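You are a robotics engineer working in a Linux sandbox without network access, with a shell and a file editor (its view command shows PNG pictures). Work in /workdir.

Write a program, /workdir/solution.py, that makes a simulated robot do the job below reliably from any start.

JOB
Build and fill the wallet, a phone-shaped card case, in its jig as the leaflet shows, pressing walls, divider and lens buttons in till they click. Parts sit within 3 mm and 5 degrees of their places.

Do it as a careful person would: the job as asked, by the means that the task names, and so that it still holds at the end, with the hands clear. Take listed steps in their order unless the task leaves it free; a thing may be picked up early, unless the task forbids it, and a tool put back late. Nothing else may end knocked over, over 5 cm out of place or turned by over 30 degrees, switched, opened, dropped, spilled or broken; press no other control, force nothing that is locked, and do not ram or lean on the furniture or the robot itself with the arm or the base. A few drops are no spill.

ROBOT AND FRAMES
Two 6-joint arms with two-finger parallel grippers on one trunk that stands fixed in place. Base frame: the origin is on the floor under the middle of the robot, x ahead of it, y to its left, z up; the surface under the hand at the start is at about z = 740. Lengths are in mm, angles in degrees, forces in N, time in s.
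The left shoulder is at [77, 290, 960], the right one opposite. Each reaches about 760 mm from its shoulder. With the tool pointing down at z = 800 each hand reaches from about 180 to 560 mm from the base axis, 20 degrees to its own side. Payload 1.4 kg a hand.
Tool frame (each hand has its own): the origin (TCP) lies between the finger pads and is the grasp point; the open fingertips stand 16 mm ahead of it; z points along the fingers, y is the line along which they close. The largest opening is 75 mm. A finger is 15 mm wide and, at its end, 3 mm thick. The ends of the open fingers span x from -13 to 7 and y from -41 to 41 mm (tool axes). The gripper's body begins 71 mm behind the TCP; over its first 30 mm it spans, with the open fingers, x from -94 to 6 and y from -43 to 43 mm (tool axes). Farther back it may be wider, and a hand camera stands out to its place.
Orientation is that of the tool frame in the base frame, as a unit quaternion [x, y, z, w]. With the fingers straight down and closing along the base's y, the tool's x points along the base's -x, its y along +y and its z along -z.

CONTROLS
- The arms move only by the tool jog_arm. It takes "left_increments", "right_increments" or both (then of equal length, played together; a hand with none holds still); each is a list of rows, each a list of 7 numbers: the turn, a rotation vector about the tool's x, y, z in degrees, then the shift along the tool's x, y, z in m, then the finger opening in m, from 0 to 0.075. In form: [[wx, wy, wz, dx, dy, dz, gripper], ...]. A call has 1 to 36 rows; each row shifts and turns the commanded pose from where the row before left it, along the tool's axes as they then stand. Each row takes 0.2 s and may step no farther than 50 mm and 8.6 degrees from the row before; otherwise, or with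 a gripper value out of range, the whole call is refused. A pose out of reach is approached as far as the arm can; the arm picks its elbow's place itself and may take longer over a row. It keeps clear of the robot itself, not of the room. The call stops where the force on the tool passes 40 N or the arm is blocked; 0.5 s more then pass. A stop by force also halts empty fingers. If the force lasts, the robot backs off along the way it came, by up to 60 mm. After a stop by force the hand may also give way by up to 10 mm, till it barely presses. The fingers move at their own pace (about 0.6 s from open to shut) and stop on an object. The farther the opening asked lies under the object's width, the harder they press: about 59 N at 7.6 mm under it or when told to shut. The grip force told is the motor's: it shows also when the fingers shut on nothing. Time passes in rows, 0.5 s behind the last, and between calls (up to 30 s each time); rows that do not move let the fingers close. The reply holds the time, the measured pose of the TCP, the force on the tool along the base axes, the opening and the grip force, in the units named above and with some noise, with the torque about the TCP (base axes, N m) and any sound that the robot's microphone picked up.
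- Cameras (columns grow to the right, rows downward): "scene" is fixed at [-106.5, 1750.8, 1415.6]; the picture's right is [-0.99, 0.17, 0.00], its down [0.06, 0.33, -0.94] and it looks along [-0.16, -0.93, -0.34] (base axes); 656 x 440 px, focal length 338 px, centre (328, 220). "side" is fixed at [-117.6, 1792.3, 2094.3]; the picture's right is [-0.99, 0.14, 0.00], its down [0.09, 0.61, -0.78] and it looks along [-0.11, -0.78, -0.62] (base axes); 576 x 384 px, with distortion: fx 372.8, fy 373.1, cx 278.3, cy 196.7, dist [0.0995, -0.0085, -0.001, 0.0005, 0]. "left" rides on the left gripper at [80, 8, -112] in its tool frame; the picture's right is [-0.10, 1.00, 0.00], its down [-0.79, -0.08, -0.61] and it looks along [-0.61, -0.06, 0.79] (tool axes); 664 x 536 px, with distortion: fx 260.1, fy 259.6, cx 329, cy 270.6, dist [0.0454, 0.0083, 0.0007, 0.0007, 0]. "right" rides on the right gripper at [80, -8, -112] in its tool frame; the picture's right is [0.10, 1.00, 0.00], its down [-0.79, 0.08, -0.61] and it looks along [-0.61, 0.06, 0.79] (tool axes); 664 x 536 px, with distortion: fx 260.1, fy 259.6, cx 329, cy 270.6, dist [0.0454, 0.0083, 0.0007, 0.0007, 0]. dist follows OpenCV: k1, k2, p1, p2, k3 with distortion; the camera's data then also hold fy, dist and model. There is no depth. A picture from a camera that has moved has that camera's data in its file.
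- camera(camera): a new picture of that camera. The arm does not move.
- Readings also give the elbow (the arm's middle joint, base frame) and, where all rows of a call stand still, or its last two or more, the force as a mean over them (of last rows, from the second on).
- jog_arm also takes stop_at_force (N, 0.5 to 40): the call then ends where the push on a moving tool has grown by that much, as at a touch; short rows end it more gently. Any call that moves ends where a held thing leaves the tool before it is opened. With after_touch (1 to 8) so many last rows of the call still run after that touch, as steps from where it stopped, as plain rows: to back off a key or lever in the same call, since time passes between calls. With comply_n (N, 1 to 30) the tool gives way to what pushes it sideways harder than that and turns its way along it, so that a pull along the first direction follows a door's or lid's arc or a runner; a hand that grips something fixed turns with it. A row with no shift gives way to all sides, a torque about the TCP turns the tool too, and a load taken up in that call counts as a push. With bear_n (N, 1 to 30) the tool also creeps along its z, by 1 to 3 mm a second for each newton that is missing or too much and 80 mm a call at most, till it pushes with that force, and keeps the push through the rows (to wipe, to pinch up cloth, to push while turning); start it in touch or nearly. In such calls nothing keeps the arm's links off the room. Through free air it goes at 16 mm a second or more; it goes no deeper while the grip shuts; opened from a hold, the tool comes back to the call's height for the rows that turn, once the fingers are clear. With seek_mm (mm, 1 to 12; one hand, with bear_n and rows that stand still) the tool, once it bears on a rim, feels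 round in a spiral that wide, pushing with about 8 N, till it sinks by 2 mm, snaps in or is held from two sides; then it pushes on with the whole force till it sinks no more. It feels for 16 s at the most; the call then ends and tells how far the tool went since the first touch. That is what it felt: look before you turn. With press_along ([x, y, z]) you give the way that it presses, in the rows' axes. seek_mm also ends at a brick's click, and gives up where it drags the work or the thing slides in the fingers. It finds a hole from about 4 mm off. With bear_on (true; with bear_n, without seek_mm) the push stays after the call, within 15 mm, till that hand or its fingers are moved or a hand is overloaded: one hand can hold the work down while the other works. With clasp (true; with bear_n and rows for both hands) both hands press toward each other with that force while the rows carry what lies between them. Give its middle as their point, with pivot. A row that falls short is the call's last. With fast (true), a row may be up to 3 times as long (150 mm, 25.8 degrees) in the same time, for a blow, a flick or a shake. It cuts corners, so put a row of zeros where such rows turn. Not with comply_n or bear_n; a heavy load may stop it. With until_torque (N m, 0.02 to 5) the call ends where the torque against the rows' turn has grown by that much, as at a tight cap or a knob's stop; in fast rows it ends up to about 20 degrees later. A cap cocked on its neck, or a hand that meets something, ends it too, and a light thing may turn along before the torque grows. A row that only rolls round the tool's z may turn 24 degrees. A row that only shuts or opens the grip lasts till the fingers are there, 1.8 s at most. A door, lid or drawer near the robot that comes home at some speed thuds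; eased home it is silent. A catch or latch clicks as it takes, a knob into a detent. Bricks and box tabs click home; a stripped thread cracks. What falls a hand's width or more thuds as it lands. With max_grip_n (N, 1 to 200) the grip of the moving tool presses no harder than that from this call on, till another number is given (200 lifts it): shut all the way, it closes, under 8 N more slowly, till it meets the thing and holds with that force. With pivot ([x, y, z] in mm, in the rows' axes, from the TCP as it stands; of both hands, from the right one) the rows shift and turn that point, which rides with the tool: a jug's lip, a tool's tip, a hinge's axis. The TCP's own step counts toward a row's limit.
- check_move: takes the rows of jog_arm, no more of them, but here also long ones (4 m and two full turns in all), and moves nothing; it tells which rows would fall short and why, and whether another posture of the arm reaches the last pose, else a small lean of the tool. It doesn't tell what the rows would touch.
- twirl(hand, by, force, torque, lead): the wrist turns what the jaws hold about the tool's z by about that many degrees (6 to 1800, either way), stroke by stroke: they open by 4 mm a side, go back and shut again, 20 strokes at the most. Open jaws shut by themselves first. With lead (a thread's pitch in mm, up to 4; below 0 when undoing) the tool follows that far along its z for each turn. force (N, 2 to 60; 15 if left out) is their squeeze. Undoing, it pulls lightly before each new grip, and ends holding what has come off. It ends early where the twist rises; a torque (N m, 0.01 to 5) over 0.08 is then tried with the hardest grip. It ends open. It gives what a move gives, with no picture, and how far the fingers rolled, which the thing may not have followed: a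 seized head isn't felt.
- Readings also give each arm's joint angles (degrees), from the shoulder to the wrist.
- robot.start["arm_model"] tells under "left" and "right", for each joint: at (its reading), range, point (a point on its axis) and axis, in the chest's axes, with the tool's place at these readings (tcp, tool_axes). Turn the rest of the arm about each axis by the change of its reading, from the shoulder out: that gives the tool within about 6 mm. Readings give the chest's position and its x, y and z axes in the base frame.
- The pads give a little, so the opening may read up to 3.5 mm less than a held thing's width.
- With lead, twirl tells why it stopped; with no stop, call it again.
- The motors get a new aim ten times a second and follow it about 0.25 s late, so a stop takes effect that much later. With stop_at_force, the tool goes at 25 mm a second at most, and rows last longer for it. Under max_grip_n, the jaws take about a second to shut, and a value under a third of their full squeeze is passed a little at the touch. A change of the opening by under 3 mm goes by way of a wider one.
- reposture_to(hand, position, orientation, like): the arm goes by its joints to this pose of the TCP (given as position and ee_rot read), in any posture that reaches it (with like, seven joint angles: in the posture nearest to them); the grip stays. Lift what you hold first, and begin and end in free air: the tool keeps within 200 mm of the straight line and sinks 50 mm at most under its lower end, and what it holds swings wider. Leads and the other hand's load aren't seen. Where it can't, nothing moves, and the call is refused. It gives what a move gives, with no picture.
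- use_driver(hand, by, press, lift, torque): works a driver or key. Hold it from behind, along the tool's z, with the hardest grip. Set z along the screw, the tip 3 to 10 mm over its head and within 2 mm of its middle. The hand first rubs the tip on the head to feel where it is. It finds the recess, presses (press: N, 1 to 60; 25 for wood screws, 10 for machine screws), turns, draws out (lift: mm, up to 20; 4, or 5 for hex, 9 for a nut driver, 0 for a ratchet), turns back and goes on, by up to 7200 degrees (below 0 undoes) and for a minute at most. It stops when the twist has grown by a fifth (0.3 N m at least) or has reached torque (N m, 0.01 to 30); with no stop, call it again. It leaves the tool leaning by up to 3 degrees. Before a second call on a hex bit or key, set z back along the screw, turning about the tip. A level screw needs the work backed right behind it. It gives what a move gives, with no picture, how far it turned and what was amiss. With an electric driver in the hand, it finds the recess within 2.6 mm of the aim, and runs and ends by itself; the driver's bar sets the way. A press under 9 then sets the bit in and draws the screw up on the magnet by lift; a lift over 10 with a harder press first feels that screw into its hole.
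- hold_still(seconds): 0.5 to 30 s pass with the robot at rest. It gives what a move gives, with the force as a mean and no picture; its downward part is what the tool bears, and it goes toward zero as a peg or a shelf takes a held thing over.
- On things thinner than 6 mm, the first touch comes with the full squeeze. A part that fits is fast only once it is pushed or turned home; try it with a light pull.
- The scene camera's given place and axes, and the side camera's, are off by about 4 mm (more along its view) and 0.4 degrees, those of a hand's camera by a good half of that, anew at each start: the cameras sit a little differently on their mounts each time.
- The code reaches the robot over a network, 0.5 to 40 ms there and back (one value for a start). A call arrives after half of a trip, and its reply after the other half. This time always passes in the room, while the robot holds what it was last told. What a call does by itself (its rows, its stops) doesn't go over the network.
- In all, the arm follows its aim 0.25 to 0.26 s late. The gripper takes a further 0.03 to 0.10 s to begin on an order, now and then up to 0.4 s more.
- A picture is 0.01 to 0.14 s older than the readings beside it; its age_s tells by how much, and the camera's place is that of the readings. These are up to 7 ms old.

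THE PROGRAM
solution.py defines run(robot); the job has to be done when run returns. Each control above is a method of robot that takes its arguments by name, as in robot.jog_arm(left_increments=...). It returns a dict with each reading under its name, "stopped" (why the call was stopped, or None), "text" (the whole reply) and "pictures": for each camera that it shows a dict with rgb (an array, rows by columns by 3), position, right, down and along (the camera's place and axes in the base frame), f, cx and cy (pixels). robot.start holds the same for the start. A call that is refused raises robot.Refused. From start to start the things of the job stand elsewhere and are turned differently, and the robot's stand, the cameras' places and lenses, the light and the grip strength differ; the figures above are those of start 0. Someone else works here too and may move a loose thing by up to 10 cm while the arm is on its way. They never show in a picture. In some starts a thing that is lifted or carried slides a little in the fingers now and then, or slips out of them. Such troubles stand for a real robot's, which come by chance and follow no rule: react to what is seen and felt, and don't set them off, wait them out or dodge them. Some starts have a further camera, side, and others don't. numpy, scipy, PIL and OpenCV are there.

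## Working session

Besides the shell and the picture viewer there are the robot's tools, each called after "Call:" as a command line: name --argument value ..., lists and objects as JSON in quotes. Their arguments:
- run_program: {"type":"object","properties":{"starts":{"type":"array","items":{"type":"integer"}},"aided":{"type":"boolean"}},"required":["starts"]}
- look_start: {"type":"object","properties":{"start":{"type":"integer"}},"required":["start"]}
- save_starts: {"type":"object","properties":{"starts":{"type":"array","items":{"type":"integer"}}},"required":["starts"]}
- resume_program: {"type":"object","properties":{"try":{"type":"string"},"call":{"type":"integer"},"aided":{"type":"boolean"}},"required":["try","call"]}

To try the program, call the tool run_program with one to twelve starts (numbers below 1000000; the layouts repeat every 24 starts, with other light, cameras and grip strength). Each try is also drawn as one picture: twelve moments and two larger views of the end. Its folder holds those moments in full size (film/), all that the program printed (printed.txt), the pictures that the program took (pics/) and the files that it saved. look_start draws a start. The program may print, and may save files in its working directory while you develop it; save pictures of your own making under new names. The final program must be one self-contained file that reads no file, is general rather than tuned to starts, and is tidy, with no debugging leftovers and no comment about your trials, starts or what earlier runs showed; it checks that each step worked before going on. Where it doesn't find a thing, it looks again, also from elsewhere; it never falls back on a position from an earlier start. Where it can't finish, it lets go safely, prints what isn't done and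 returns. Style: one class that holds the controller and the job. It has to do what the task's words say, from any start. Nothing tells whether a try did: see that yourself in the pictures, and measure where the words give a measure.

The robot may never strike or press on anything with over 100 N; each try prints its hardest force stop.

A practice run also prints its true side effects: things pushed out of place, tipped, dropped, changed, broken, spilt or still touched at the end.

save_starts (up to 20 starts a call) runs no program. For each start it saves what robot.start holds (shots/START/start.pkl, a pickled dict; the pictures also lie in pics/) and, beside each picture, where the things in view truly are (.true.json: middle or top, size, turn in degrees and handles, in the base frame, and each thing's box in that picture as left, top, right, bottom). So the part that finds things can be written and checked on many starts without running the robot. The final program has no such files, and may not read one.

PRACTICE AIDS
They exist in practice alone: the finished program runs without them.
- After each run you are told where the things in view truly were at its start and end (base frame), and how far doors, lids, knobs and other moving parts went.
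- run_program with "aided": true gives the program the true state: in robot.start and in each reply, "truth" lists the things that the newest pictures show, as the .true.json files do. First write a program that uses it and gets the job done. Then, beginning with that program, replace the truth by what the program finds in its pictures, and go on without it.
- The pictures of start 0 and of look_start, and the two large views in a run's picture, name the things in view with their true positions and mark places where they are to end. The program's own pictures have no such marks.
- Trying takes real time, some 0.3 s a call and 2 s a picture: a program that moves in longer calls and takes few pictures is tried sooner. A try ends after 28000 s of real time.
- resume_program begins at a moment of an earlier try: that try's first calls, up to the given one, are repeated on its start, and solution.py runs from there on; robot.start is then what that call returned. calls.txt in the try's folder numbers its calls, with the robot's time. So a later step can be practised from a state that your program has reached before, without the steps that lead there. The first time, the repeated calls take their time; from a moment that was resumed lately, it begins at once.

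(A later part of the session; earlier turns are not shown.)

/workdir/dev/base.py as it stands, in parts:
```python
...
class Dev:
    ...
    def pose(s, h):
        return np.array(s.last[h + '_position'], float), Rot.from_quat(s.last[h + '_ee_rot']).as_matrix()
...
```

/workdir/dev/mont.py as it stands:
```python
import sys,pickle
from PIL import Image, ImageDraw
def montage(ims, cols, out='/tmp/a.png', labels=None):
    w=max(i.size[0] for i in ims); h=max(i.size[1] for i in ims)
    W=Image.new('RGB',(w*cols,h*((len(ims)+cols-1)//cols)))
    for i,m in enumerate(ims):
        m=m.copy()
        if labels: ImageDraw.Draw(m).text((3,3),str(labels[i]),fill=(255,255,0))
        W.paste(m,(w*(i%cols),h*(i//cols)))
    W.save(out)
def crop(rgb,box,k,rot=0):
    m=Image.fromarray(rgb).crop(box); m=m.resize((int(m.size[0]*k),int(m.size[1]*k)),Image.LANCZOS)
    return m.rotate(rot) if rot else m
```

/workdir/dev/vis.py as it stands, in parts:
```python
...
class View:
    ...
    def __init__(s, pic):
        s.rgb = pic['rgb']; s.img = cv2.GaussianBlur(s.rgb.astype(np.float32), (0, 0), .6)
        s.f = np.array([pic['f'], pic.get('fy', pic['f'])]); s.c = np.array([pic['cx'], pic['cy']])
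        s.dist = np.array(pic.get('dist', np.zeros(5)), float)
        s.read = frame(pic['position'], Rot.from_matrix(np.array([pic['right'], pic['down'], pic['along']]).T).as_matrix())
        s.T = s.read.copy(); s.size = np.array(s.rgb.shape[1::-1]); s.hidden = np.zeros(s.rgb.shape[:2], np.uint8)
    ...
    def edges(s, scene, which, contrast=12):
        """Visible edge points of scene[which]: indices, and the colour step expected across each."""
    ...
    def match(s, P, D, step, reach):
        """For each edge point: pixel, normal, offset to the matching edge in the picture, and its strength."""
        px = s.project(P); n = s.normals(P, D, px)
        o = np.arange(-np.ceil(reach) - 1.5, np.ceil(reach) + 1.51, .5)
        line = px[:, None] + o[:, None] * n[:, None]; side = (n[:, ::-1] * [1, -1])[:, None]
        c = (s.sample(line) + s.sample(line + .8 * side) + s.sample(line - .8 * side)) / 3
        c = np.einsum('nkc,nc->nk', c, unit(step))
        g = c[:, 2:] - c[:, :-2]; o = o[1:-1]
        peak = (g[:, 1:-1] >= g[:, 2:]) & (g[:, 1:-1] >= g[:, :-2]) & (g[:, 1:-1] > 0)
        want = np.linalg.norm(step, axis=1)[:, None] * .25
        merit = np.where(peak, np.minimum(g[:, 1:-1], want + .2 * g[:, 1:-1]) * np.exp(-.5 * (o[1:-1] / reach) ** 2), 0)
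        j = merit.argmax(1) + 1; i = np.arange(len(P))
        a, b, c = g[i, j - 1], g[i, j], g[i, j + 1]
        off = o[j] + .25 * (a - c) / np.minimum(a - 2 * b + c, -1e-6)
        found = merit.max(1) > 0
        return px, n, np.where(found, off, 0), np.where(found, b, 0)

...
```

View /tmp/a.png

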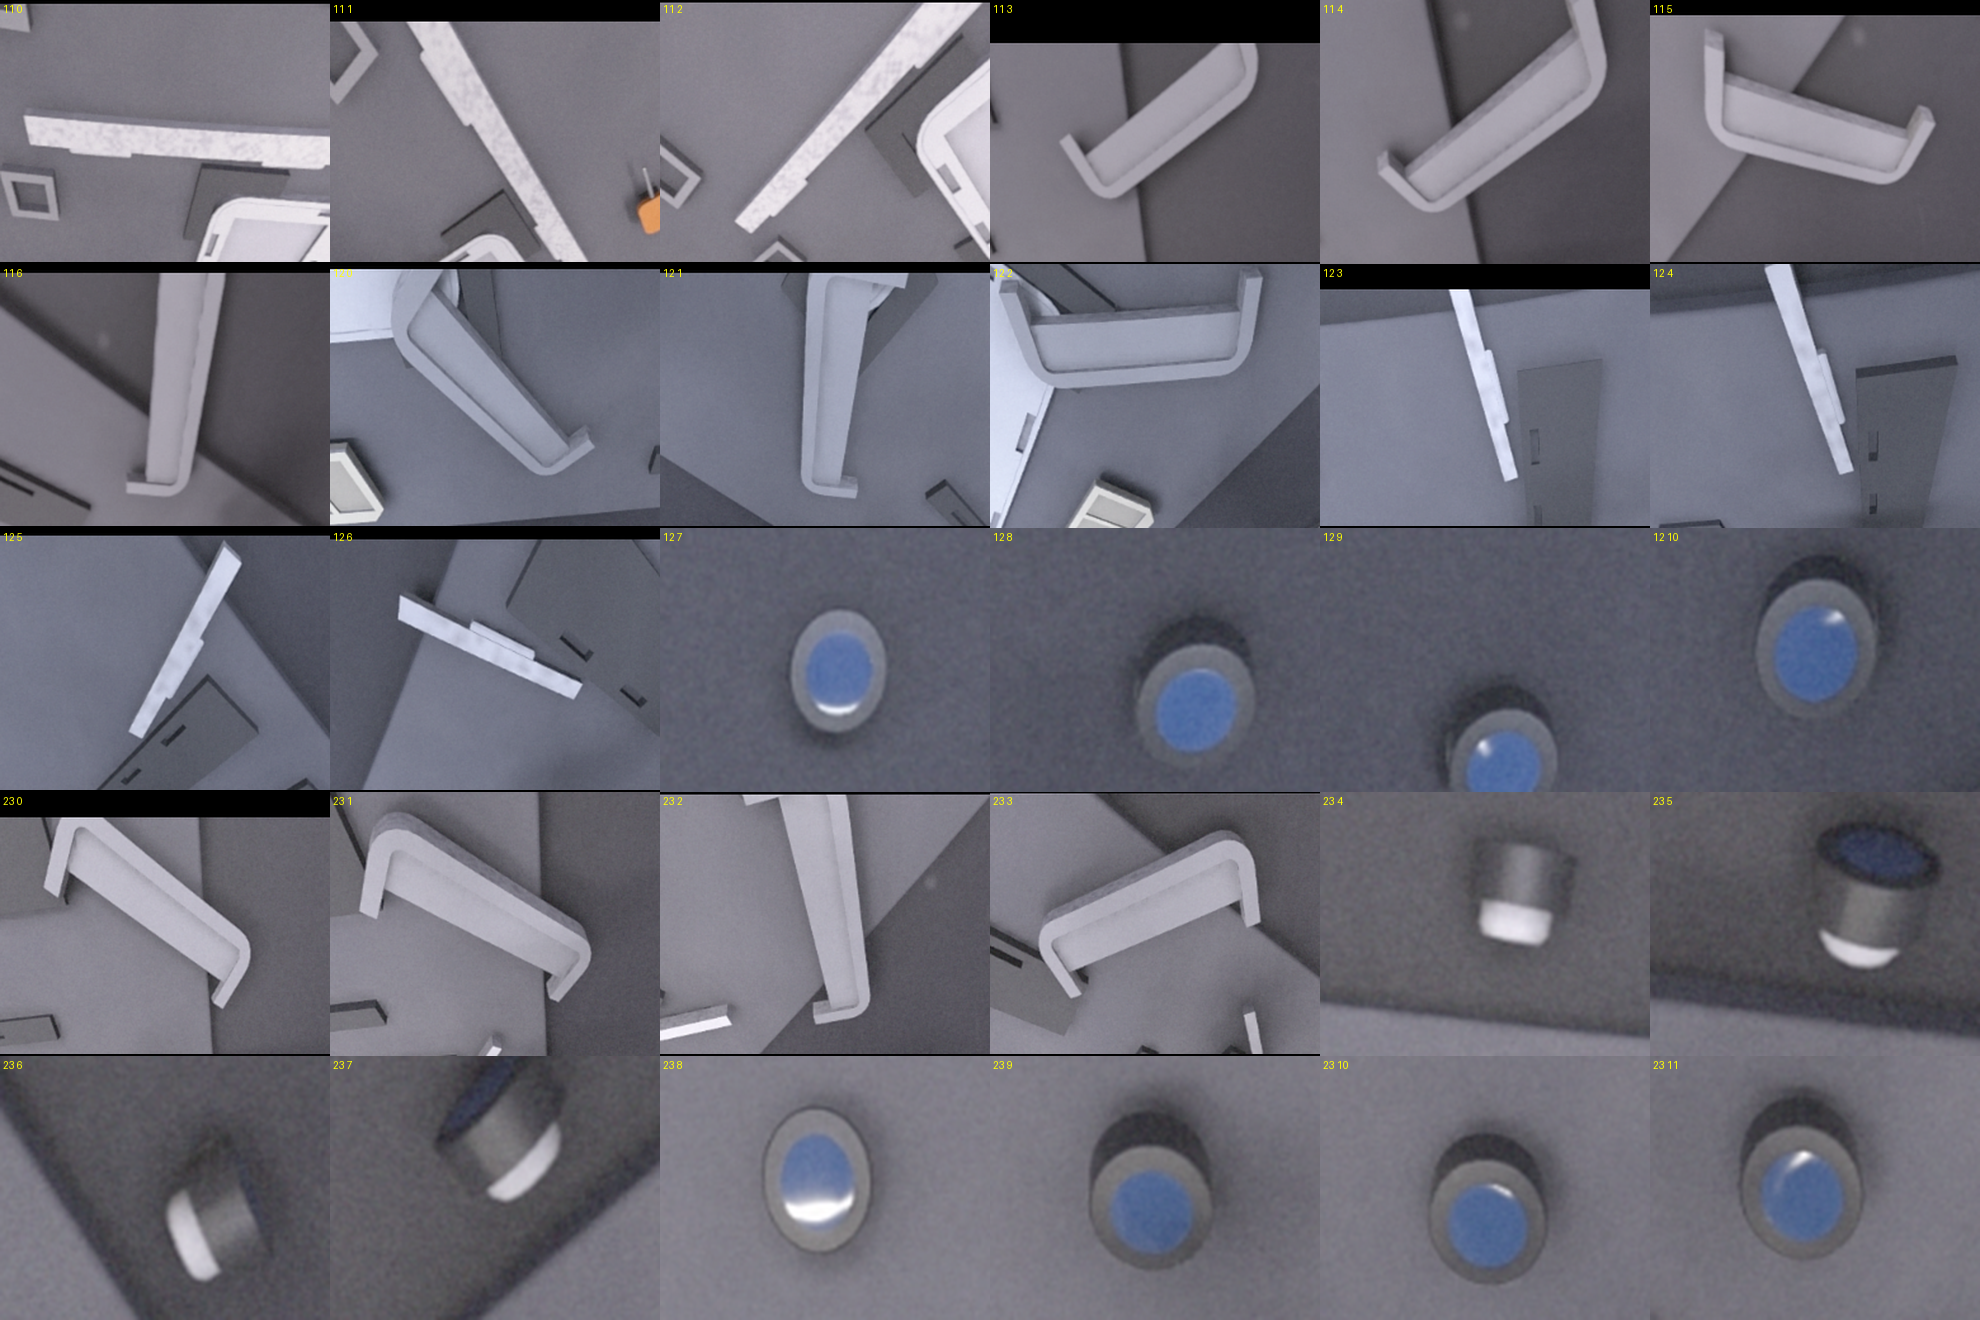

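```bash
cd /workdir
mkdir -p src; cat > src/a_geom.py <<'EOF'
"""Builds and fills the card case wallet with two soft arms.

Lengths are in mm and angles in degrees. Poses are 4 x 4 matrices. Unless a name says
otherwise they are in the board's frame: x along the parts board toward its cards, y across
it toward the leaflet, z the height over the floor.

The joint readings are some degrees off, so the hand cameras do the measuring: each picture
is located by the edges of the board, and each part by its own edges in those pictures.
"""
import itertools
from types import SimpleNamespace as Record

import cv2
import numpy as np
from scipy.spatial.transform import Rotation


# ---------------------------------------------------------------- poses

def rot(v):
    return cv2.Rodrigues(np.radians(np.asarray(v, float)))[0]


def rotvec(T):
    return np.degrees(cv2.Rodrigues(np.ascontiguousarray(T[:3, :3]))[0].ravel())


def frame(p=(0, 0, 0), R=np.eye(3)):
    T = np.eye(4)
    T[:3, :3], T[:3, 3] = R, p
    return T


def shift(x=0, y=0, z=0):
    return frame((x, y, z))


def turn(x=0, y=0, z=0):
    return frame(R=rot((x, y, z)))


def inv(T):
    return frame(-T[:3, :3].T @ T[:3, 3], T[:3, :3].T)


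def apply(T, points):
    return np.asarray(points, float) @ T[:3, :3].T + T[:3, 3]


def norm(v):
    return np.linalg.norm(v, axis=-1)


def unit(v):
    return v / (norm(v)[..., None] + 1e-12)


def nudge(T, d):
    """T shifted by d[:3] and turned about its own origin by d[3:], both in the outer axes."""
    return frame(T[:3, 3] + d[:3], rot(d[3:]) @ T[:3, :3])


def offset(T, T0):
    """The nudge that takes T0 to T."""
    return np.r_[T[:3, 3] - T0[:3, 3], rotvec(T[:3, :3] @ T0[:3, :3].T)]


def near(T, T0, mm, degrees):
    d = offset(T, T0)
    return norm(d[:3]) <= mm and norm(d[3:]) <= degrees


def lean(T):
    """The angle between a pose's z and the vertical."""
    return np.degrees(np.arccos(np.clip(T[2, 2], -1, 1)))


def heading(T):
    return np.degrees(np.arctan2(T[1, 0] - T[0, 1], T[0, 0] + T[1, 1]))


# ---------------------------------------------------------------- shapes

def arc(x, y, r, start, end, n=5):
    a = np.radians(np.linspace(start, end, n + 1))
    return np.c_[x + r * np.cos(a), y + r * np.sin(a)]


def box(x, y, w, h, r=0, n=5):
    """A rectangle about (x, y); r rounds its corners in n steps."""
    corners = enumerate(((1, -1), (1, 1), (-1, 1), (-1, -1)))
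    return np.vstack([arc(x + i * (w / 2 - r), y + j * (h / 2 - r), r, 90 * k - 90, 90 * k, n if r else 0)
                      for k, (i, j) in corners])


def notched(x, y, w, h, cut, side=1):
    """A rectangle with one corner cut off."""
    w, h = w / 2, h / 2
    return np.array([(w, -h), (w, h - cut), (w - cut, h), (-w, h), (-w, -h)]) * (1, side) + (x, y)


def disc(x, y, r):
    return arc(x, y, r, 0, 360, 20)[:-1]


def make_shape(*layers, pitch=2.0):
    """A rigid thing of layers (outlines, bottom, top, colour), with points along all its edges."""
    shape = Record(layers=[])
    points, along = [], []
    for rings, z0, z1, colour in layers:
        start = np.vstack(rings)
        run = np.vstack([np.roll(r, -1, 0) - r for r in rings])
        before = np.vstack([r - np.roll(r, 1, 0) for r in rings])
        shape.layers.append(Record(start=start, run=run, colour=np.array(colour, float),
                                   lo=np.r_[start.min(0), z0], hi=np.r_[start.max(0), z1]))
        for p, d, b in zip(start, run, before):
            n = norm(d) / pitch
            n = max(1, round(min(n, 20 + n / 3)))
            for z in (z0, z1) if z1 - z0 > 1.2 else (z1,):
                points += [(*(p + d * (i + .5) / n), z) for i in range(n)]
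                along += [(*unit(d), 0)] * n
            if z1 - z0 > 2 and unit(d) @ unit(b) < .8:
                n = max(1, round((z1 - z0) / pitch))
                points += [(*p, z0 + (z1 - z0) * (i + .5) / n) for i in range(n)]
                along += [(0, 0, 1)] * n
    shape.points, shape.along = np.array(points), np.array(along, float)
    shape.lo = np.min([layer.lo for layer in shape.layers], 0)
    shape.hi = np.max([layer.hi for layer in shape.layers], 0)
    return shape


def cast(shape, origin, rays, depth):
    """Shortens depth to where each ray meets the shape; gives those rays' mask, colours and normals."""
    hit, colours, normals = np.zeros(len(rays), bool), np.zeros_like(rays), np.zeros_like(rays)
    per = 1 / np.where(np.abs(rays) < 1e-9, 1e-9, rays)

    def crossing(bounds, k):
        a, b = (bounds.lo - origin - .01) * per[k], (bounds.hi - origin + .01) * per[k]
        enter, leave = np.minimum(a, b).max(1), np.maximum(a, b).min(1)
        return k[(enter <= leave) & (enter < depth[k]) & (leave > 0)]

    some = crossing(shape, np.arange(len(rays)))
    for layer in shape.layers if len(some) else ():
        k = crossing(layer, some)
        if not len(k):
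            continue
        d, e, w = rays[k], layer.run, layer.start - origin[:2]
        across = d[:, :1] * e[:, 1] - d[:, 1:2] * e[:, 0]
        across[np.abs(across) < 1e-12] = 1e-12
        side = (w[:, 0] * e[:, 1] - w[:, 1] * e[:, 0]) / across
        share = (w[:, 0] * d[:, 1:2] - w[:, 1] * d[:, :1]) / across
        on = (share >= 0) & (share < 1)
        cap = (np.where(d[:, 2] < 0, layer.hi[2], layer.lo[2]) - origin[2]) * per[k, 2]
        cap[((on & (side > cap[:, None])).sum(1) % 2 == 0) | (cap <= 0)] = np.inf
        z = origin[2] + side * d[:, 2:]
        side = np.where(on & (z >= layer.lo[2]) & (z <= layer.hi[2]) & (side > 0), side, np.inf)
        facing = np.c_[unit(e[side.argmin(1)])[:, ::-1] * (1, -1), np.zeros(len(k))]
        facing[cap <= side.min(1)] = (0, 0, 1)
        facing *= -np.sign((facing * d).sum(1))[:, None]
        first = np.minimum(cap, side.min(1))
        nearer = first < depth[k]
        k = k[nearer]
        depth[k], colours[k], normals[k], hit[k] = first[nearer], layer.colour, facing[nearer], True
    return hit, colours, normals


def clearance(shape, points, limit=15.):
    """How far each point lies outside the shape (below 0: inside), up to limit."""
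    out = np.full(len(points), limit)
    some = np.flatnonzero(((points > shape.lo - limit) & (points < shape.hi + limit)).all(1))
    for layer in shape.layers if len(some) else ():
        k = some[((points[some] > layer.lo - limit) & (points[some] < layer.hi + limit)).all(1)]
        if not len(k):
            continue
        w, e = points[k, None, :2] - layer.start, layer.run
        share = np.clip((w * e).sum(2) / (e * e).sum(1), 0, 1)
        flat = norm(w - share[..., None] * e).min(1)
        spans = (w[..., 1] < 0) != (w[..., 1] < e[:, 1])
        left = (e[:, 0] * w[..., 1] > e[:, 1] * w[..., 0]) == (e[:, 1] > 0)
        flat[(spans & left).sum(1) % 2 == 1] *= -1
        high = np.maximum(layer.lo[2] - points[k, 2], points[k, 2] - layer.hi[2])
        apart = np.where((flat > 0) & (high > 0), np.hypot(flat, high), np.maximum(flat, high))
        out[k] = np.minimum(out[k], apart)
    return out

EOF
cat > src/c_vision.py <<'EOF'

# ---------------------------------------------------------------- pictures

def make_view(picture):
    """A picture with its lens; read is where the joints put the camera, pose where it truly is."""
    rgb = picture['rgb']
    axes = np.array([picture['right'], picture['down'], picture['along']]).T
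    read = frame(picture['position'], Rotation.from_matrix(axes).as_matrix())
    lens = np.array([[picture['f'], 0, picture['cx']], [0, picture.get('fy', picture['f']), picture['cy']], [0, 0, 1]])
    return Record(rgb=rgb, image=cv2.GaussianBlur(rgb.astype(np.float32), (0, 0), .6), lens=lens,
                  dist=np.array(picture.get('dist', np.zeros(5)), float), size=np.array(rgb.shape[1::-1]),
                  hidden=np.zeros(rgb.shape[:2], np.uint8), read=read, pose=read, trust=0.)


def project(view, points, pose=None):
    q = apply(inv(view.pose if pose is None else pose), points)
    z = np.maximum(q[..., 2], 1e-3)
    x, y = np.clip(q[..., 0] / z, -2, 2), np.clip(q[..., 1] / z, -2, 2)
    k1, k2, p1, p2, k3 = view.dist
    r = x * x + y * y
    gain = np.maximum(1 + r * (k1 + r * (k2 + r * k3)), .7)
    x, y = x * gain + 2 * p1 * x * y + p2 * (r + 2 * x * x), y * gain + p1 * (r + 2 * y * y) + 2 * p2 * x * y
    return np.stack([x * view.lens[0, 0] + view.lens[0, 2], y * view.lens[1, 1] + view.lens[1, 2]], -1)


def rays_at(view, pixels):
    q = cv2.undistortPoints(np.asarray(pixels, float).reshape(-1, 1, 2), view.lens, view.dist).reshape(-1, 2)
    return unit(np.c_[q, np.ones(len(q))] @ view.pose[:3, :3].T)


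def on_plane(view, pixels, z):
    rays, origin = rays_at(view, pixels), view.pose[:3, 3]
    return origin + rays * ((z - origin[2]) / np.minimum(rays[:, 2], -1e-3))[:, None]


def sample(image, pixels):
    """The image at a two-dimensional array of pixels."""
    return cv2.remap(image, pixels.astype(np.float32), None, cv2.INTER_CUBIC, borderMode=cv2.BORDER_REPLICATE)


def hide_hand(view, mount, gap):
    """Marks what the camera's own hand covers."""
    for side, hull in itertools.product((-1, 1), FINGER):
        pixels = project(view, (np.array(hull) + (0, gap / 2, 0)) * (1, side, 1), mount)
        cv2.fillConvexPoly(view.hidden, cv2.convexHull(pixels.round().astype(np.int32)), 1)
    view.hidden[int(project(view, np.array((6., 0, -56)), mount)[1]):] = 1
    view.hidden = cv2.dilate(view.hidden, np.ones((5, 5), np.uint8))


def shows(view, pixels):
    q = np.clip(pixels.round().astype(int), 0, view.size - 1)
    return ((pixels > 4) & (pixels < view.size - 5)).all(-1) & (view.hidden[q[..., 1], q[..., 0]] == 0)


def trace(origin, rays, things):
    """For each ray: how far it gets, the colour that it should show, and the index of the thing that it meets."""
    depth, colour, who = np.full(len(rays), 1e6), np.tile(np.array(TABLE, float), (len(rays), 1)), np.full(len(rays), -1)
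    for i, thing in enumerate(things):
        hit, colours, normals = cast(thing.shape, apply(inv(thing.pose), origin), rays @ thing.pose[:3, :3], depth)
        light = .55 + .45 * np.clip(normals[hit] @ thing.pose[2, :3], -.3, 1)
        colour[hit], who[hit] = colours[hit] * light[:, None], i
    return depth, colour, who


def edge_normals(view, points, along, pixels):
    return unit(project(view, points + .2 * along) - pixels)[:, ::-1] * (1, -1)


def visible_edges(view, thing, others, contrast=12):
    """The thing's edge points that the view should show (own frame), and the colour step across each."""
    points = apply(thing.pose, thing.shape.points)
    pixels = project(view, points)
    k = np.flatnonzero(shows(view, pixels))
    step = np.zeros((0, 3))
    if len(k):
        across = .35 * edge_normals(view, points[k], thing.shape.along[k] @ thing.pose[:3, :3].T, pixels[k])
        rays = rays_at(view, np.vstack([pixels[k] + across, pixels[k] - across]))
        depth, colour, who = trace(view.pose[:3, 3], rays, [thing] + [t for t in others if t is not thing])
        far, step = norm(points[k] - view.pose[:3, 3]), colour[:len(k)] - colour[len(k):]
        good = (depth.reshape(2, -1).min(0) > far * .995 - 1.2) & (who.reshape(2, -1) == 0).any(0)
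        good &= norm(step) > contrast
        k, step = k[good], step[good]
    return Record(points=thing.shape.points[k], along=thing.shape.along[k], step=step)


def match_edges(view, points, along, step, reach):
    """Looks across each edge point for its colour step. Gives the miss in pixels, the step's strength,
    and the pixels that the point moves across its edge for each mm along x, y and z."""
    pixels = project(view, points)
    across = edge_normals(view, points, along, pixels)
    at = np.arange(-np.ceil(reach) - 1.5, np.ceil(reach) + 1.6, .5)
    line, aside = pixels[:, None] + at[:, None] * across[:, None], .8 * (across[:, ::-1] * (1, -1))[:, None]
    profile = sum(sample(view.image, line + i * aside) for i in (-1, 0, 1)) / 3
    profile = np.einsum('nkc,nc->nk', profile, unit(step))
    slope = profile[:, 2:] - profile[:, :-2]
    before, here, after, at = slope[:, :-2], slope[:, 1:-1], slope[:, 2:], at[2:-2]
    merit = np.minimum(here, .25 * norm(step)[:, None] + .2 * here) * np.exp(-.5 * (at / reach) ** 2)
    merit *= (here >= before) & (here >= after) & (here > 0)
    best = np.arange(len(points)), merit.argmax(1)
    found = merit[best] > 0
    miss = at[best[1]] + .25 * (before - after)[best] / np.minimum((before - 2 * here + after)[best], -1e-6)
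    moves = np.stack([((project(view, points + .05 * e) - pixels) * across).sum(1) / .05 for e in np.eye(3)], 1)
    return miss * found, here[best] * found, moves


def stiffness(pose, mm, degrees):
    """The weight of a belief that a pose holds to so many mm and degrees, along and about its own axes."""
    axes = np.kron(np.eye(2), pose[:3, :3])
    return axes @ np.diag(np.r_[np.broadcast_to(mm, 3), np.broadcast_to(degrees, 3)] ** -2.) @ axes.T


def solve_edges(levers, miss, strength, moves, reach, belief, wish):
    """The nudge that best closes the misses, drawn toward wish by belief; and how well each point then fits."""
    J = np.c_[moves, np.radians(np.cross(levers, moves))]
    d, clear = np.zeros(6), np.clip(strength / 12, 0, 1) ** 2
    for r in (1.8 * reach, 1.2 * reach, .85 * reach):
        w = clear * np.clip(1 - ((miss - J @ d) / r) ** 2, 0, 1) ** 2
        weight = J.T @ (J * w[:, None]) + belief
        d = np.linalg.solve(weight, J.T @ (w * miss) + belief @ wish)
    return d, np.clip(strength / 8, 0, 1) * np.exp(-.5 * ((miss - J @ d) / .6) ** 2), weight


def locate_camera(view, marks, things, reaches, belief):
    """Moves the view's pose till the marks' edges fit; view.trust becomes the share of them that do."""
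    start = view.pose
    for i, reach in enumerate(reaches):
        if i in (0, len(reaches) - 2):
            seen = [(t.pose, visible_edges(view, t, things)) for t in marks]
            points = np.vstack([apply(T, e.points) for T, e in seen])
            along = np.vstack([e.along @ T[:3, :3].T for T, e in seen])
            step = np.vstack([e.step for _, e in seen])
        if len(points) < 40:
            view.trust, view.weight = 0., belief
            return
        miss, strength, moves = match_edges(view, points, along, step, reach)
        d, fits, view.weight = solve_edges(points - view.pose[:3, 3], miss, strength, -moves, reach,
                                           belief, offset(start, view.pose))
        view.pose = nudge(view.pose, d)
    view.trust = np.average(fits, weights=np.minimum(norm(step), 100))


def fit_shape(shape, pose, views, others, reaches, belief, contrast=12):
    """Moves a shape from pose till its edges fit the views. The result's share tells how many of them do."""
    thing = Record(shape=shape, pose=pose, share=0., count=0, weight=belief)
    for i, reach in enumerate(reaches):
        if i % 3 == 0 or i == len(reaches) - 1:
            seen = [(v, visible_edges(v, thing, others, contrast)) for v in views]
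            seen = [(v, e) for v, e in seen if len(e.points)]
        if not seen:
            thing.share = 0.
            return thing
        R = thing.pose[:3, :3]
        found = [match_edges(v, apply(thing.pose, e.points), e.along @ R.T, e.step, reach) for v, e in seen]
        levers = np.vstack([e.points for _, e in seen]) @ R.T
        d, fits, thing.weight = solve_edges(levers, *map(np.concatenate, zip(*found)), reach,
                                            belief, offset(pose, thing.pose))
        thing.pose = nudge(thing.pose, d)
    thing.share = np.average(fits, weights=np.minimum(norm(np.vstack([e.step for _, e in seen])), 100))
    thing.count = fits.sum()
    return thing

EOF
cat > src/b_parts.py <<'EOF'

# ---------------------------------------------------------------- the kit

TABLE, GREY, DARK, WHITE = (42, 42, 46), (80, 80, 88), (55, 55, 58), (215, 215, 220)
TABLE_Z, BOARD_Z, BACK_Z, STAND_Z = 740., 749., 753.4, 756.
WALL, WALL_HEIGHT, TAB, TAB_HEIGHT = 4.4, 7.6, 2.4, 2.4
OUTLINE = box(0, 0, 162.2, 76.2, 11)

# A finger as two hulls in the tool's frame, y counted outward from its pad.
FINGER = (((7, 0, 16), (7, 2.8, 16), (-2, 0, 16), (-12, 0, 6), (6, 8.5, -6), (6, 1, -6), (-20, 0, -4)),
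          ((6, 8.5, -6), (5, 27, -40), (5, 28, -50), (5, 27, -62), (5, 4, -62), (-46, 0, -43), (-20, 0, -4), (6, 1, -6)))


def board_shape():
    corner = np.array([(89.6, 46.6), (59, 46.6), (59, 38.3), (81.3, 38.3), (81.3, 16), (89.6, 16)])
    racks = [[box(-205.2, y, 115.2, 10.5), box(-237.2, y, 20.5, 3.1), box(-173.2, y, 20.5, 3.1)] for y in (92, 52)]
    racks += [[box(-205.2, 12, 69.1, 10.5), box(-205.2, 12, 22.5, 3.1)],
              [box(-245.3, -68, 30.6, 79)], [box(-175.2, -68, 30.6, 79)]]
    return make_shape(([box(0, 0, 619.4, 248.4)], TABLE_Z, BOARD_Z, GREY),
                      *[([corner * sides], BOARD_Z, 752.5, DARK) for sides in itertools.product((-1, 1), repeat=2)],
                      *[(rings, BOARD_Z, 754, DARK) for rings in racks],
                      *[([box(150.1, y, 18.1, 18.1), box(150.1, y, 12, 12)], BOARD_Z, 754, (125, 125, 130))
                        for y in (-30, -85)])


def back_shape():
    slots = [box(x, y, 20.5, 3.1) for x in (-32, 32) for y in (-34.3, 34.3)]
    slots += [box(-77.3, 0, 3.1, 32.4), box(77.3, 15, 3.1, 12.4), box(77.3, -15, 3.1, 12.4), box(31, 0, 3.1, 22.5)]
    return make_shape(([OUTLINE, *slots, notched(54, 0, 36.7, 58.7, 7.2)], 750.8, BACK_Z, WHITE),
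                      ([box(54, 0, 40, 62)], 750.7, 750.8, (175, 175, 180)),
                      ([OUTLINE], BOARD_Z, 750.7, (135, 135, 140)))

EOF
cat > dev/fitparts.py <<'EOF'
for f in ('a_geom','b_parts','c_vision'): exec(open(f'src/{f}.py').read())
exec(open('dev/mont.py').read())
import json
np.set_printoptions(suppress=True,linewidth=200,precision=2)
NOM={'left':frame([79.7,7.7,-112],rot([-28.48,-31.38,91.74])),'right':frame([79.7,-7.7,-112],rot([-30.58,-27.71,81.11]))}
board=Record(shape=board_shape(),pose=np.eye(4)); back=Record(shape=back_shape(),pose=np.eye(4))
ex=[Record(shape=make_shape(([box(0,0,w,h)],0,.8,c)),pose=shift(x,y,756)) for x,y,w,h,c in ((250,-92,85.6,54,(220,180,50)),(250,-12,85.6,54,(120,60,160)),(0,-88,25,15,(50,140,80)),(-55,-88,25,15,(180,60,50)))]
ex.append(Record(shape=make_shape(([box(0,0,58,36)],0,6,(210,200,170))),pose=shift(0,84,756)))
static=[board,back]+ex
def overlay(view,things,others,k=2,c=None,w=100):
    im=np.array(Image.fromarray(np.clip((view.rgb/255.)**.7*255,0,255).astype(np.uint8)).resize([int(x*k) for x in view.size],Image.LANCZOS))
    for i,t in enumerate(things):
        e=visible_edges(view,t,others)
        for p in (project(view,apply(t.pose,e.points))+.5)*k-.5:
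            cv2.circle(im,(int(round(p[0]*8)),int(round(p[1]*8))),6,(255,0,0) if i%2==0 else (0,255,0),-1,cv2.LINE_AA,3)
    im=Image.fromarray(im)
    return im if c is None else im.crop([int(k*x) for x in (c[0]-w,c[1]-w*.75,c[0]+w,c[1]+w*.75)])
def load(run,B,idx):
    L=pickle.load(open(f'runs/{run}/log.pkl','rb')); out=[]
    for i in idx:
        t,h,r,last=L[i]; v=make_view(r['pictures'][h]); hide_hand(v,NOM[h],last[h+'_finger_gap']); best=None
        for d in itertools.product((-2,0,2),(-2,0,2)):
            v.pose=nudge(inv(B)@v.read,np.r_[0,0,0,d,0])
            locate_camera(v,static,static,(20,14,10,6,4,3,2,1.5,1.2,1.2),stiffness(v.pose,4,2))
            if best is None or v.trust>best[0]: best=(v.trust,v.pose)
        v.trust,v.pose=best; out.append(v); print(run,i,round(v.trust,2),offset(v.pose,inv(B)@v.read))
    return out
def Bof(x,y): return frame([x,y,0],rot([0,0,-90]))
if __name__=='__main__' and not __import__('os').path.exists('dev/pv.pkl'):
    D=dict(long=load('007_start11',Bof(475,55),(0,1,2)),grey=load('007_start12',Bof(475,5),(0,1,2)),div=load('007_start12',Bof(475,5),(3,4,5,6)),
      lens=load('007_start23',Bof(375,55),(8,9,10,11)),lens2=load('007_start23',Bof(375,55),(4,5,6,7)),grey2=load('007_start23',Bof(375,55),(0,1,2,3)),
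      white=load('004_start3',Bof(375,-45),(3,4,8,18))+load('005_start3',Bof(375,-45),(17,18,27,28,29,30,31)))
    for vs in D.values():
        for v in vs: v.image=None
    pickle.dump(D,open('dev/pv.pkl','wb'))
EOF
time python3 dev/fitparts.py | awk '{printf "%s %s %s | ", $1,$2,$3}'
```

```text
007_start11 0 0.76 | 007_start11 1 0.78 | 007_start11 2 0.8 | 007_start12 0 0.82 | 007_start12 1 0.79 | 007_start12 2 0.78 | 007_start12 3 0.78 | 007_start12 4 0.76 | 007_start12 5 0.81 | 007_start12 6 0.76 | 007_start23 8 0.83 | 007_start23 9 0.82 | 007_start23 10 0.81 | 007_start23 11 0.78 | 007_start23 4 0.74 | 007_start23 5 0.74 | 007_start23 6 0.78 | 007_start23 7 0.81 | 007_start23 0 0.83 | 007_start23 1 0.85 | 007_start23 2 0.83 | 007_start23 3 0.8 | 004_start3 3 0.9 | 004_start3 4 0.75 | 004_start3 8 0.85 | 004_start3 18 0.75 | 005_start3 17 0.8 | 005_start3 18 0.87 | 005_start3 27 0.84 | 005_start3 28 0.9 | 005_start3 29 0.79 | 005_start3 30 0.78 | 005_start3 31 0.78 | 
real	0m21.713s
user	0m22.306s
sys	0m0.343s
```

```bash
cd /workdir; cat > dev/fitparts2.py <<'EOF'
exec(open('dev/fitparts.py').read())
D=pickle.load(open('dev/pv.pkl','rb'))
for vs in D.values():
    for v in vs: v.image=cv2.GaussianBlur(v.rgb.astype(np.float32),(0,0),.6)
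def endring(p):
    w,t,r,a=p['W']/2,p['t'],p['r'],p['a']
    return np.vstack([[(w,a)],[(w-t,a)],arc(w-r,r-t/2,r-t,0,-90,4),arc(r-w,r-t/2,r-t,-90,-180,4),[(t-w,a)],[(-w,a)],arc(r-w,r-t/2,r,180,270,4),arc(w-r,r-t/2,r,270,360,4)])
M=dict(
 long=(lambda p:make_shape(([box(0,0,p['L'],p['t'])],0,p['h'],WHITE),*[([box(x,0,p['tl'],p['tw'])],-p['th'],0,WHITE) for x in (-p['tx'],p['tx'])]),dict(L=109,t=4.4,h=7.6,tl=19.8,tw=2.4,th=2.4,tx=32)),
 div=(lambda p:make_shape(([box(0,0,p['L'],p['t'])],0,p['h'],WHITE),([box(0,0,p['tl'],p['tw'])],-p['th'],0,WHITE)),dict(L=63,t=4.4,h=5.6,tl=21.8,tw=2.4,th=2.4)),
 white=(lambda p:make_shape(([endring(p)],0,p['h'],WHITE)),dict(W=73,t=4.4,r=9.5,a=22.3,h=7.6)),
 grey=(lambda p:make_shape(([endring(p)],0,p['h'],(135,135,142)),([box(0,(p['s']+2.2)/2,64.4,p['s']-2.2)],0,p['sh'],(130,130,137))),dict(W=73,t=4.4,r=9.5,a=22.3,h=7.6,s=14,sh=5.6)),
 lens=(lambda p:make_shape(([disc(0,0,p['r'])],0,p['h'],(45,45,48)),([disc(0,0,p['g'])],p['h'],p['h']+p['gh'],(40,70,130)),([disc(0,0,p['pr'])],-p['ph'],0,WHITE)),dict(r=8.5,h=6.2,g=6,gh=.5,pr=5.4,ph=4.5)))
def search(shape,vs,c,Rs,mid):
    best=None
    for R in Rs:
        T=frame(c,R)@shift(*-np.array(mid)); t=fit_shape(shape,T,vs,[board,back],(10,7,5,3,2,1.5),stiffness(T,3,6))
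        if best is None or t.share>best.share: best=t
    return best
def Rz(a): return rot([0,0,a])
cases=[('long','long',(92,-53,751),[Rz(a+2)@rot([s,0,0]) for a in (0,90) for s in (90,-90)],(0,0,2.6)),
 ('div','div',(-149,-103,751),[Rz(a+20)@rot([s,0,0]) for a in (0,90) for s in (90,-90)],(0,0,1.6)),
 ('white','white',(-76,90,753),[Rz(a-40) for a in (90,270)],(0,10,2.6)),
 ('grey','grey',(-89,55,755),[Rz(a+216) for a in (90,270)],(0,10,2.6)),
 ('grey','grey2',(-293,-21,755),[Rz(a+52) for a in (90,270)],(0,10,2.6)),
 ('lens','lens',(-103,-78,754.5),[Rz(0)],(0,0,1)),
 ('lens','lens2',(111,-142,748),[Rz(a)@rot([90,0,0]) for a in range(0,360,30)],(0,0,1))]
ims=[]
for m,key,c,Rs,mid in cases:
    f,p=M[m]; p=dict(p); vs=D[key]; t=search(f(p),vs,c,Rs,mid); keys=list(p); p0=np.array([p[k] for k in keys])
    for reach in (2.5,2,2,1.5,1.5,1.2,1.2,1.2):
        sh=f(p); t.shape=sh; dP=np.stack([(f({**p,k:p[k]+1e-4}).points-sh.points)/1e-4 if len(f({**p,k:p[k]+1e-4}).points)==len(sh.points) else 0*sh.points for k in keys],-1)
        K=len(keys); H=np.eye(K+6)*.3; g=np.zeros(K+6); R=t.pose[:3,:3]
        for v in vs:
            e=visible_edges(v,t,[board,back])
            if not len(e.points): continue
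            idx=[np.argmin(norm(sh.points-q)) for q in e.points]
            miss,st,mv=match_edges(v,apply(t.pose,e.points),e.along@R.T,e.step,reach)
            J=np.c_[np.einsum('ni,nik->nk',mv@R,dP[idx]),mv,np.radians(np.cross(e.points@R.T,mv))]
            w=np.clip(st/10,0,1)**2*np.clip(1-(miss/(1.2*reach))**2,0,1)**2
            H+=J.T@(J*w[:,None]); g+=J.T@(w*miss)
        d=np.linalg.solve(H,g); t.pose=nudge(t.pose,d[K:])
        for k,x in zip(keys,d): p[k]+=x
    t=fit_shape(f(p),t.pose,vs,[board,back],(1.5,1.2),stiffness(t.pose,3,6))
    print(key,round(t.share,2),t.pose[:3,3],round(lean(t.pose),1),{k:round(float(x),2) for k,x in p.items()})
    for v in vs[:2]+vs[-1:]:
        w=35 if m=='lens' else 110; ims.append(overlay(v,[t],[board,back],160/w,project(v,np.array(c,float)),w))
montage(ims,6)
EOF
python3 dev/fitparts2.py
```

```text
long 0.84 [ 92.14 -50.26 752.11] 98.2 {'L': 109.7, 't': 3.22, 'h': 7.92, 'tl': 20.24, 'tw': -0.0, 'th': 2.0, 'tx': 32.22}
div 0.91 [-151.05 -103.19  752.65] 85.9 {'L': 63.0, 't': 0.03, 'h': 6.0, 'tl': 22.19, 'tw': 0.0, 'th': 2.4}
white 0.93 [-67.48  83.48 751.26] 6.1 {'W': 73.32, 't': 4.68, 'r': 9.24, 'a': 22.3, 'h': 8.04}
grey 0.89 [-81.35  60.49 752.18] 3.6 {'W': 73.14, 't': 4.62, 'r': 9.08, 'a': 22.31, 'h': 7.95, 's': 14.32, 'sh': 5.63}
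grey2 0.92 [-299.33  -29.07  752.23] 2.7 {'W': 73.21, 't': 4.65, 'r': 9.47, 'a': 22.42, 'h': 7.88, 's': 14.4, 'sh': 5.74}
lens 0.77 [-103.08  -78.19  752.71] 1.0 {'r': 8.46, 'h': 7.34, 'g': 5.62, 'gh': 0.06, 'pr': 5.4, 'ph': 4.5}
lens2 0.82 [ 111.23 -140.53  748.4 ] 91.5 {'r': 8.35, 'h': 6.89, 'g': 5.81, 'gh': -0.04, 'pr': 4.83, 'ph': 4.06}
```

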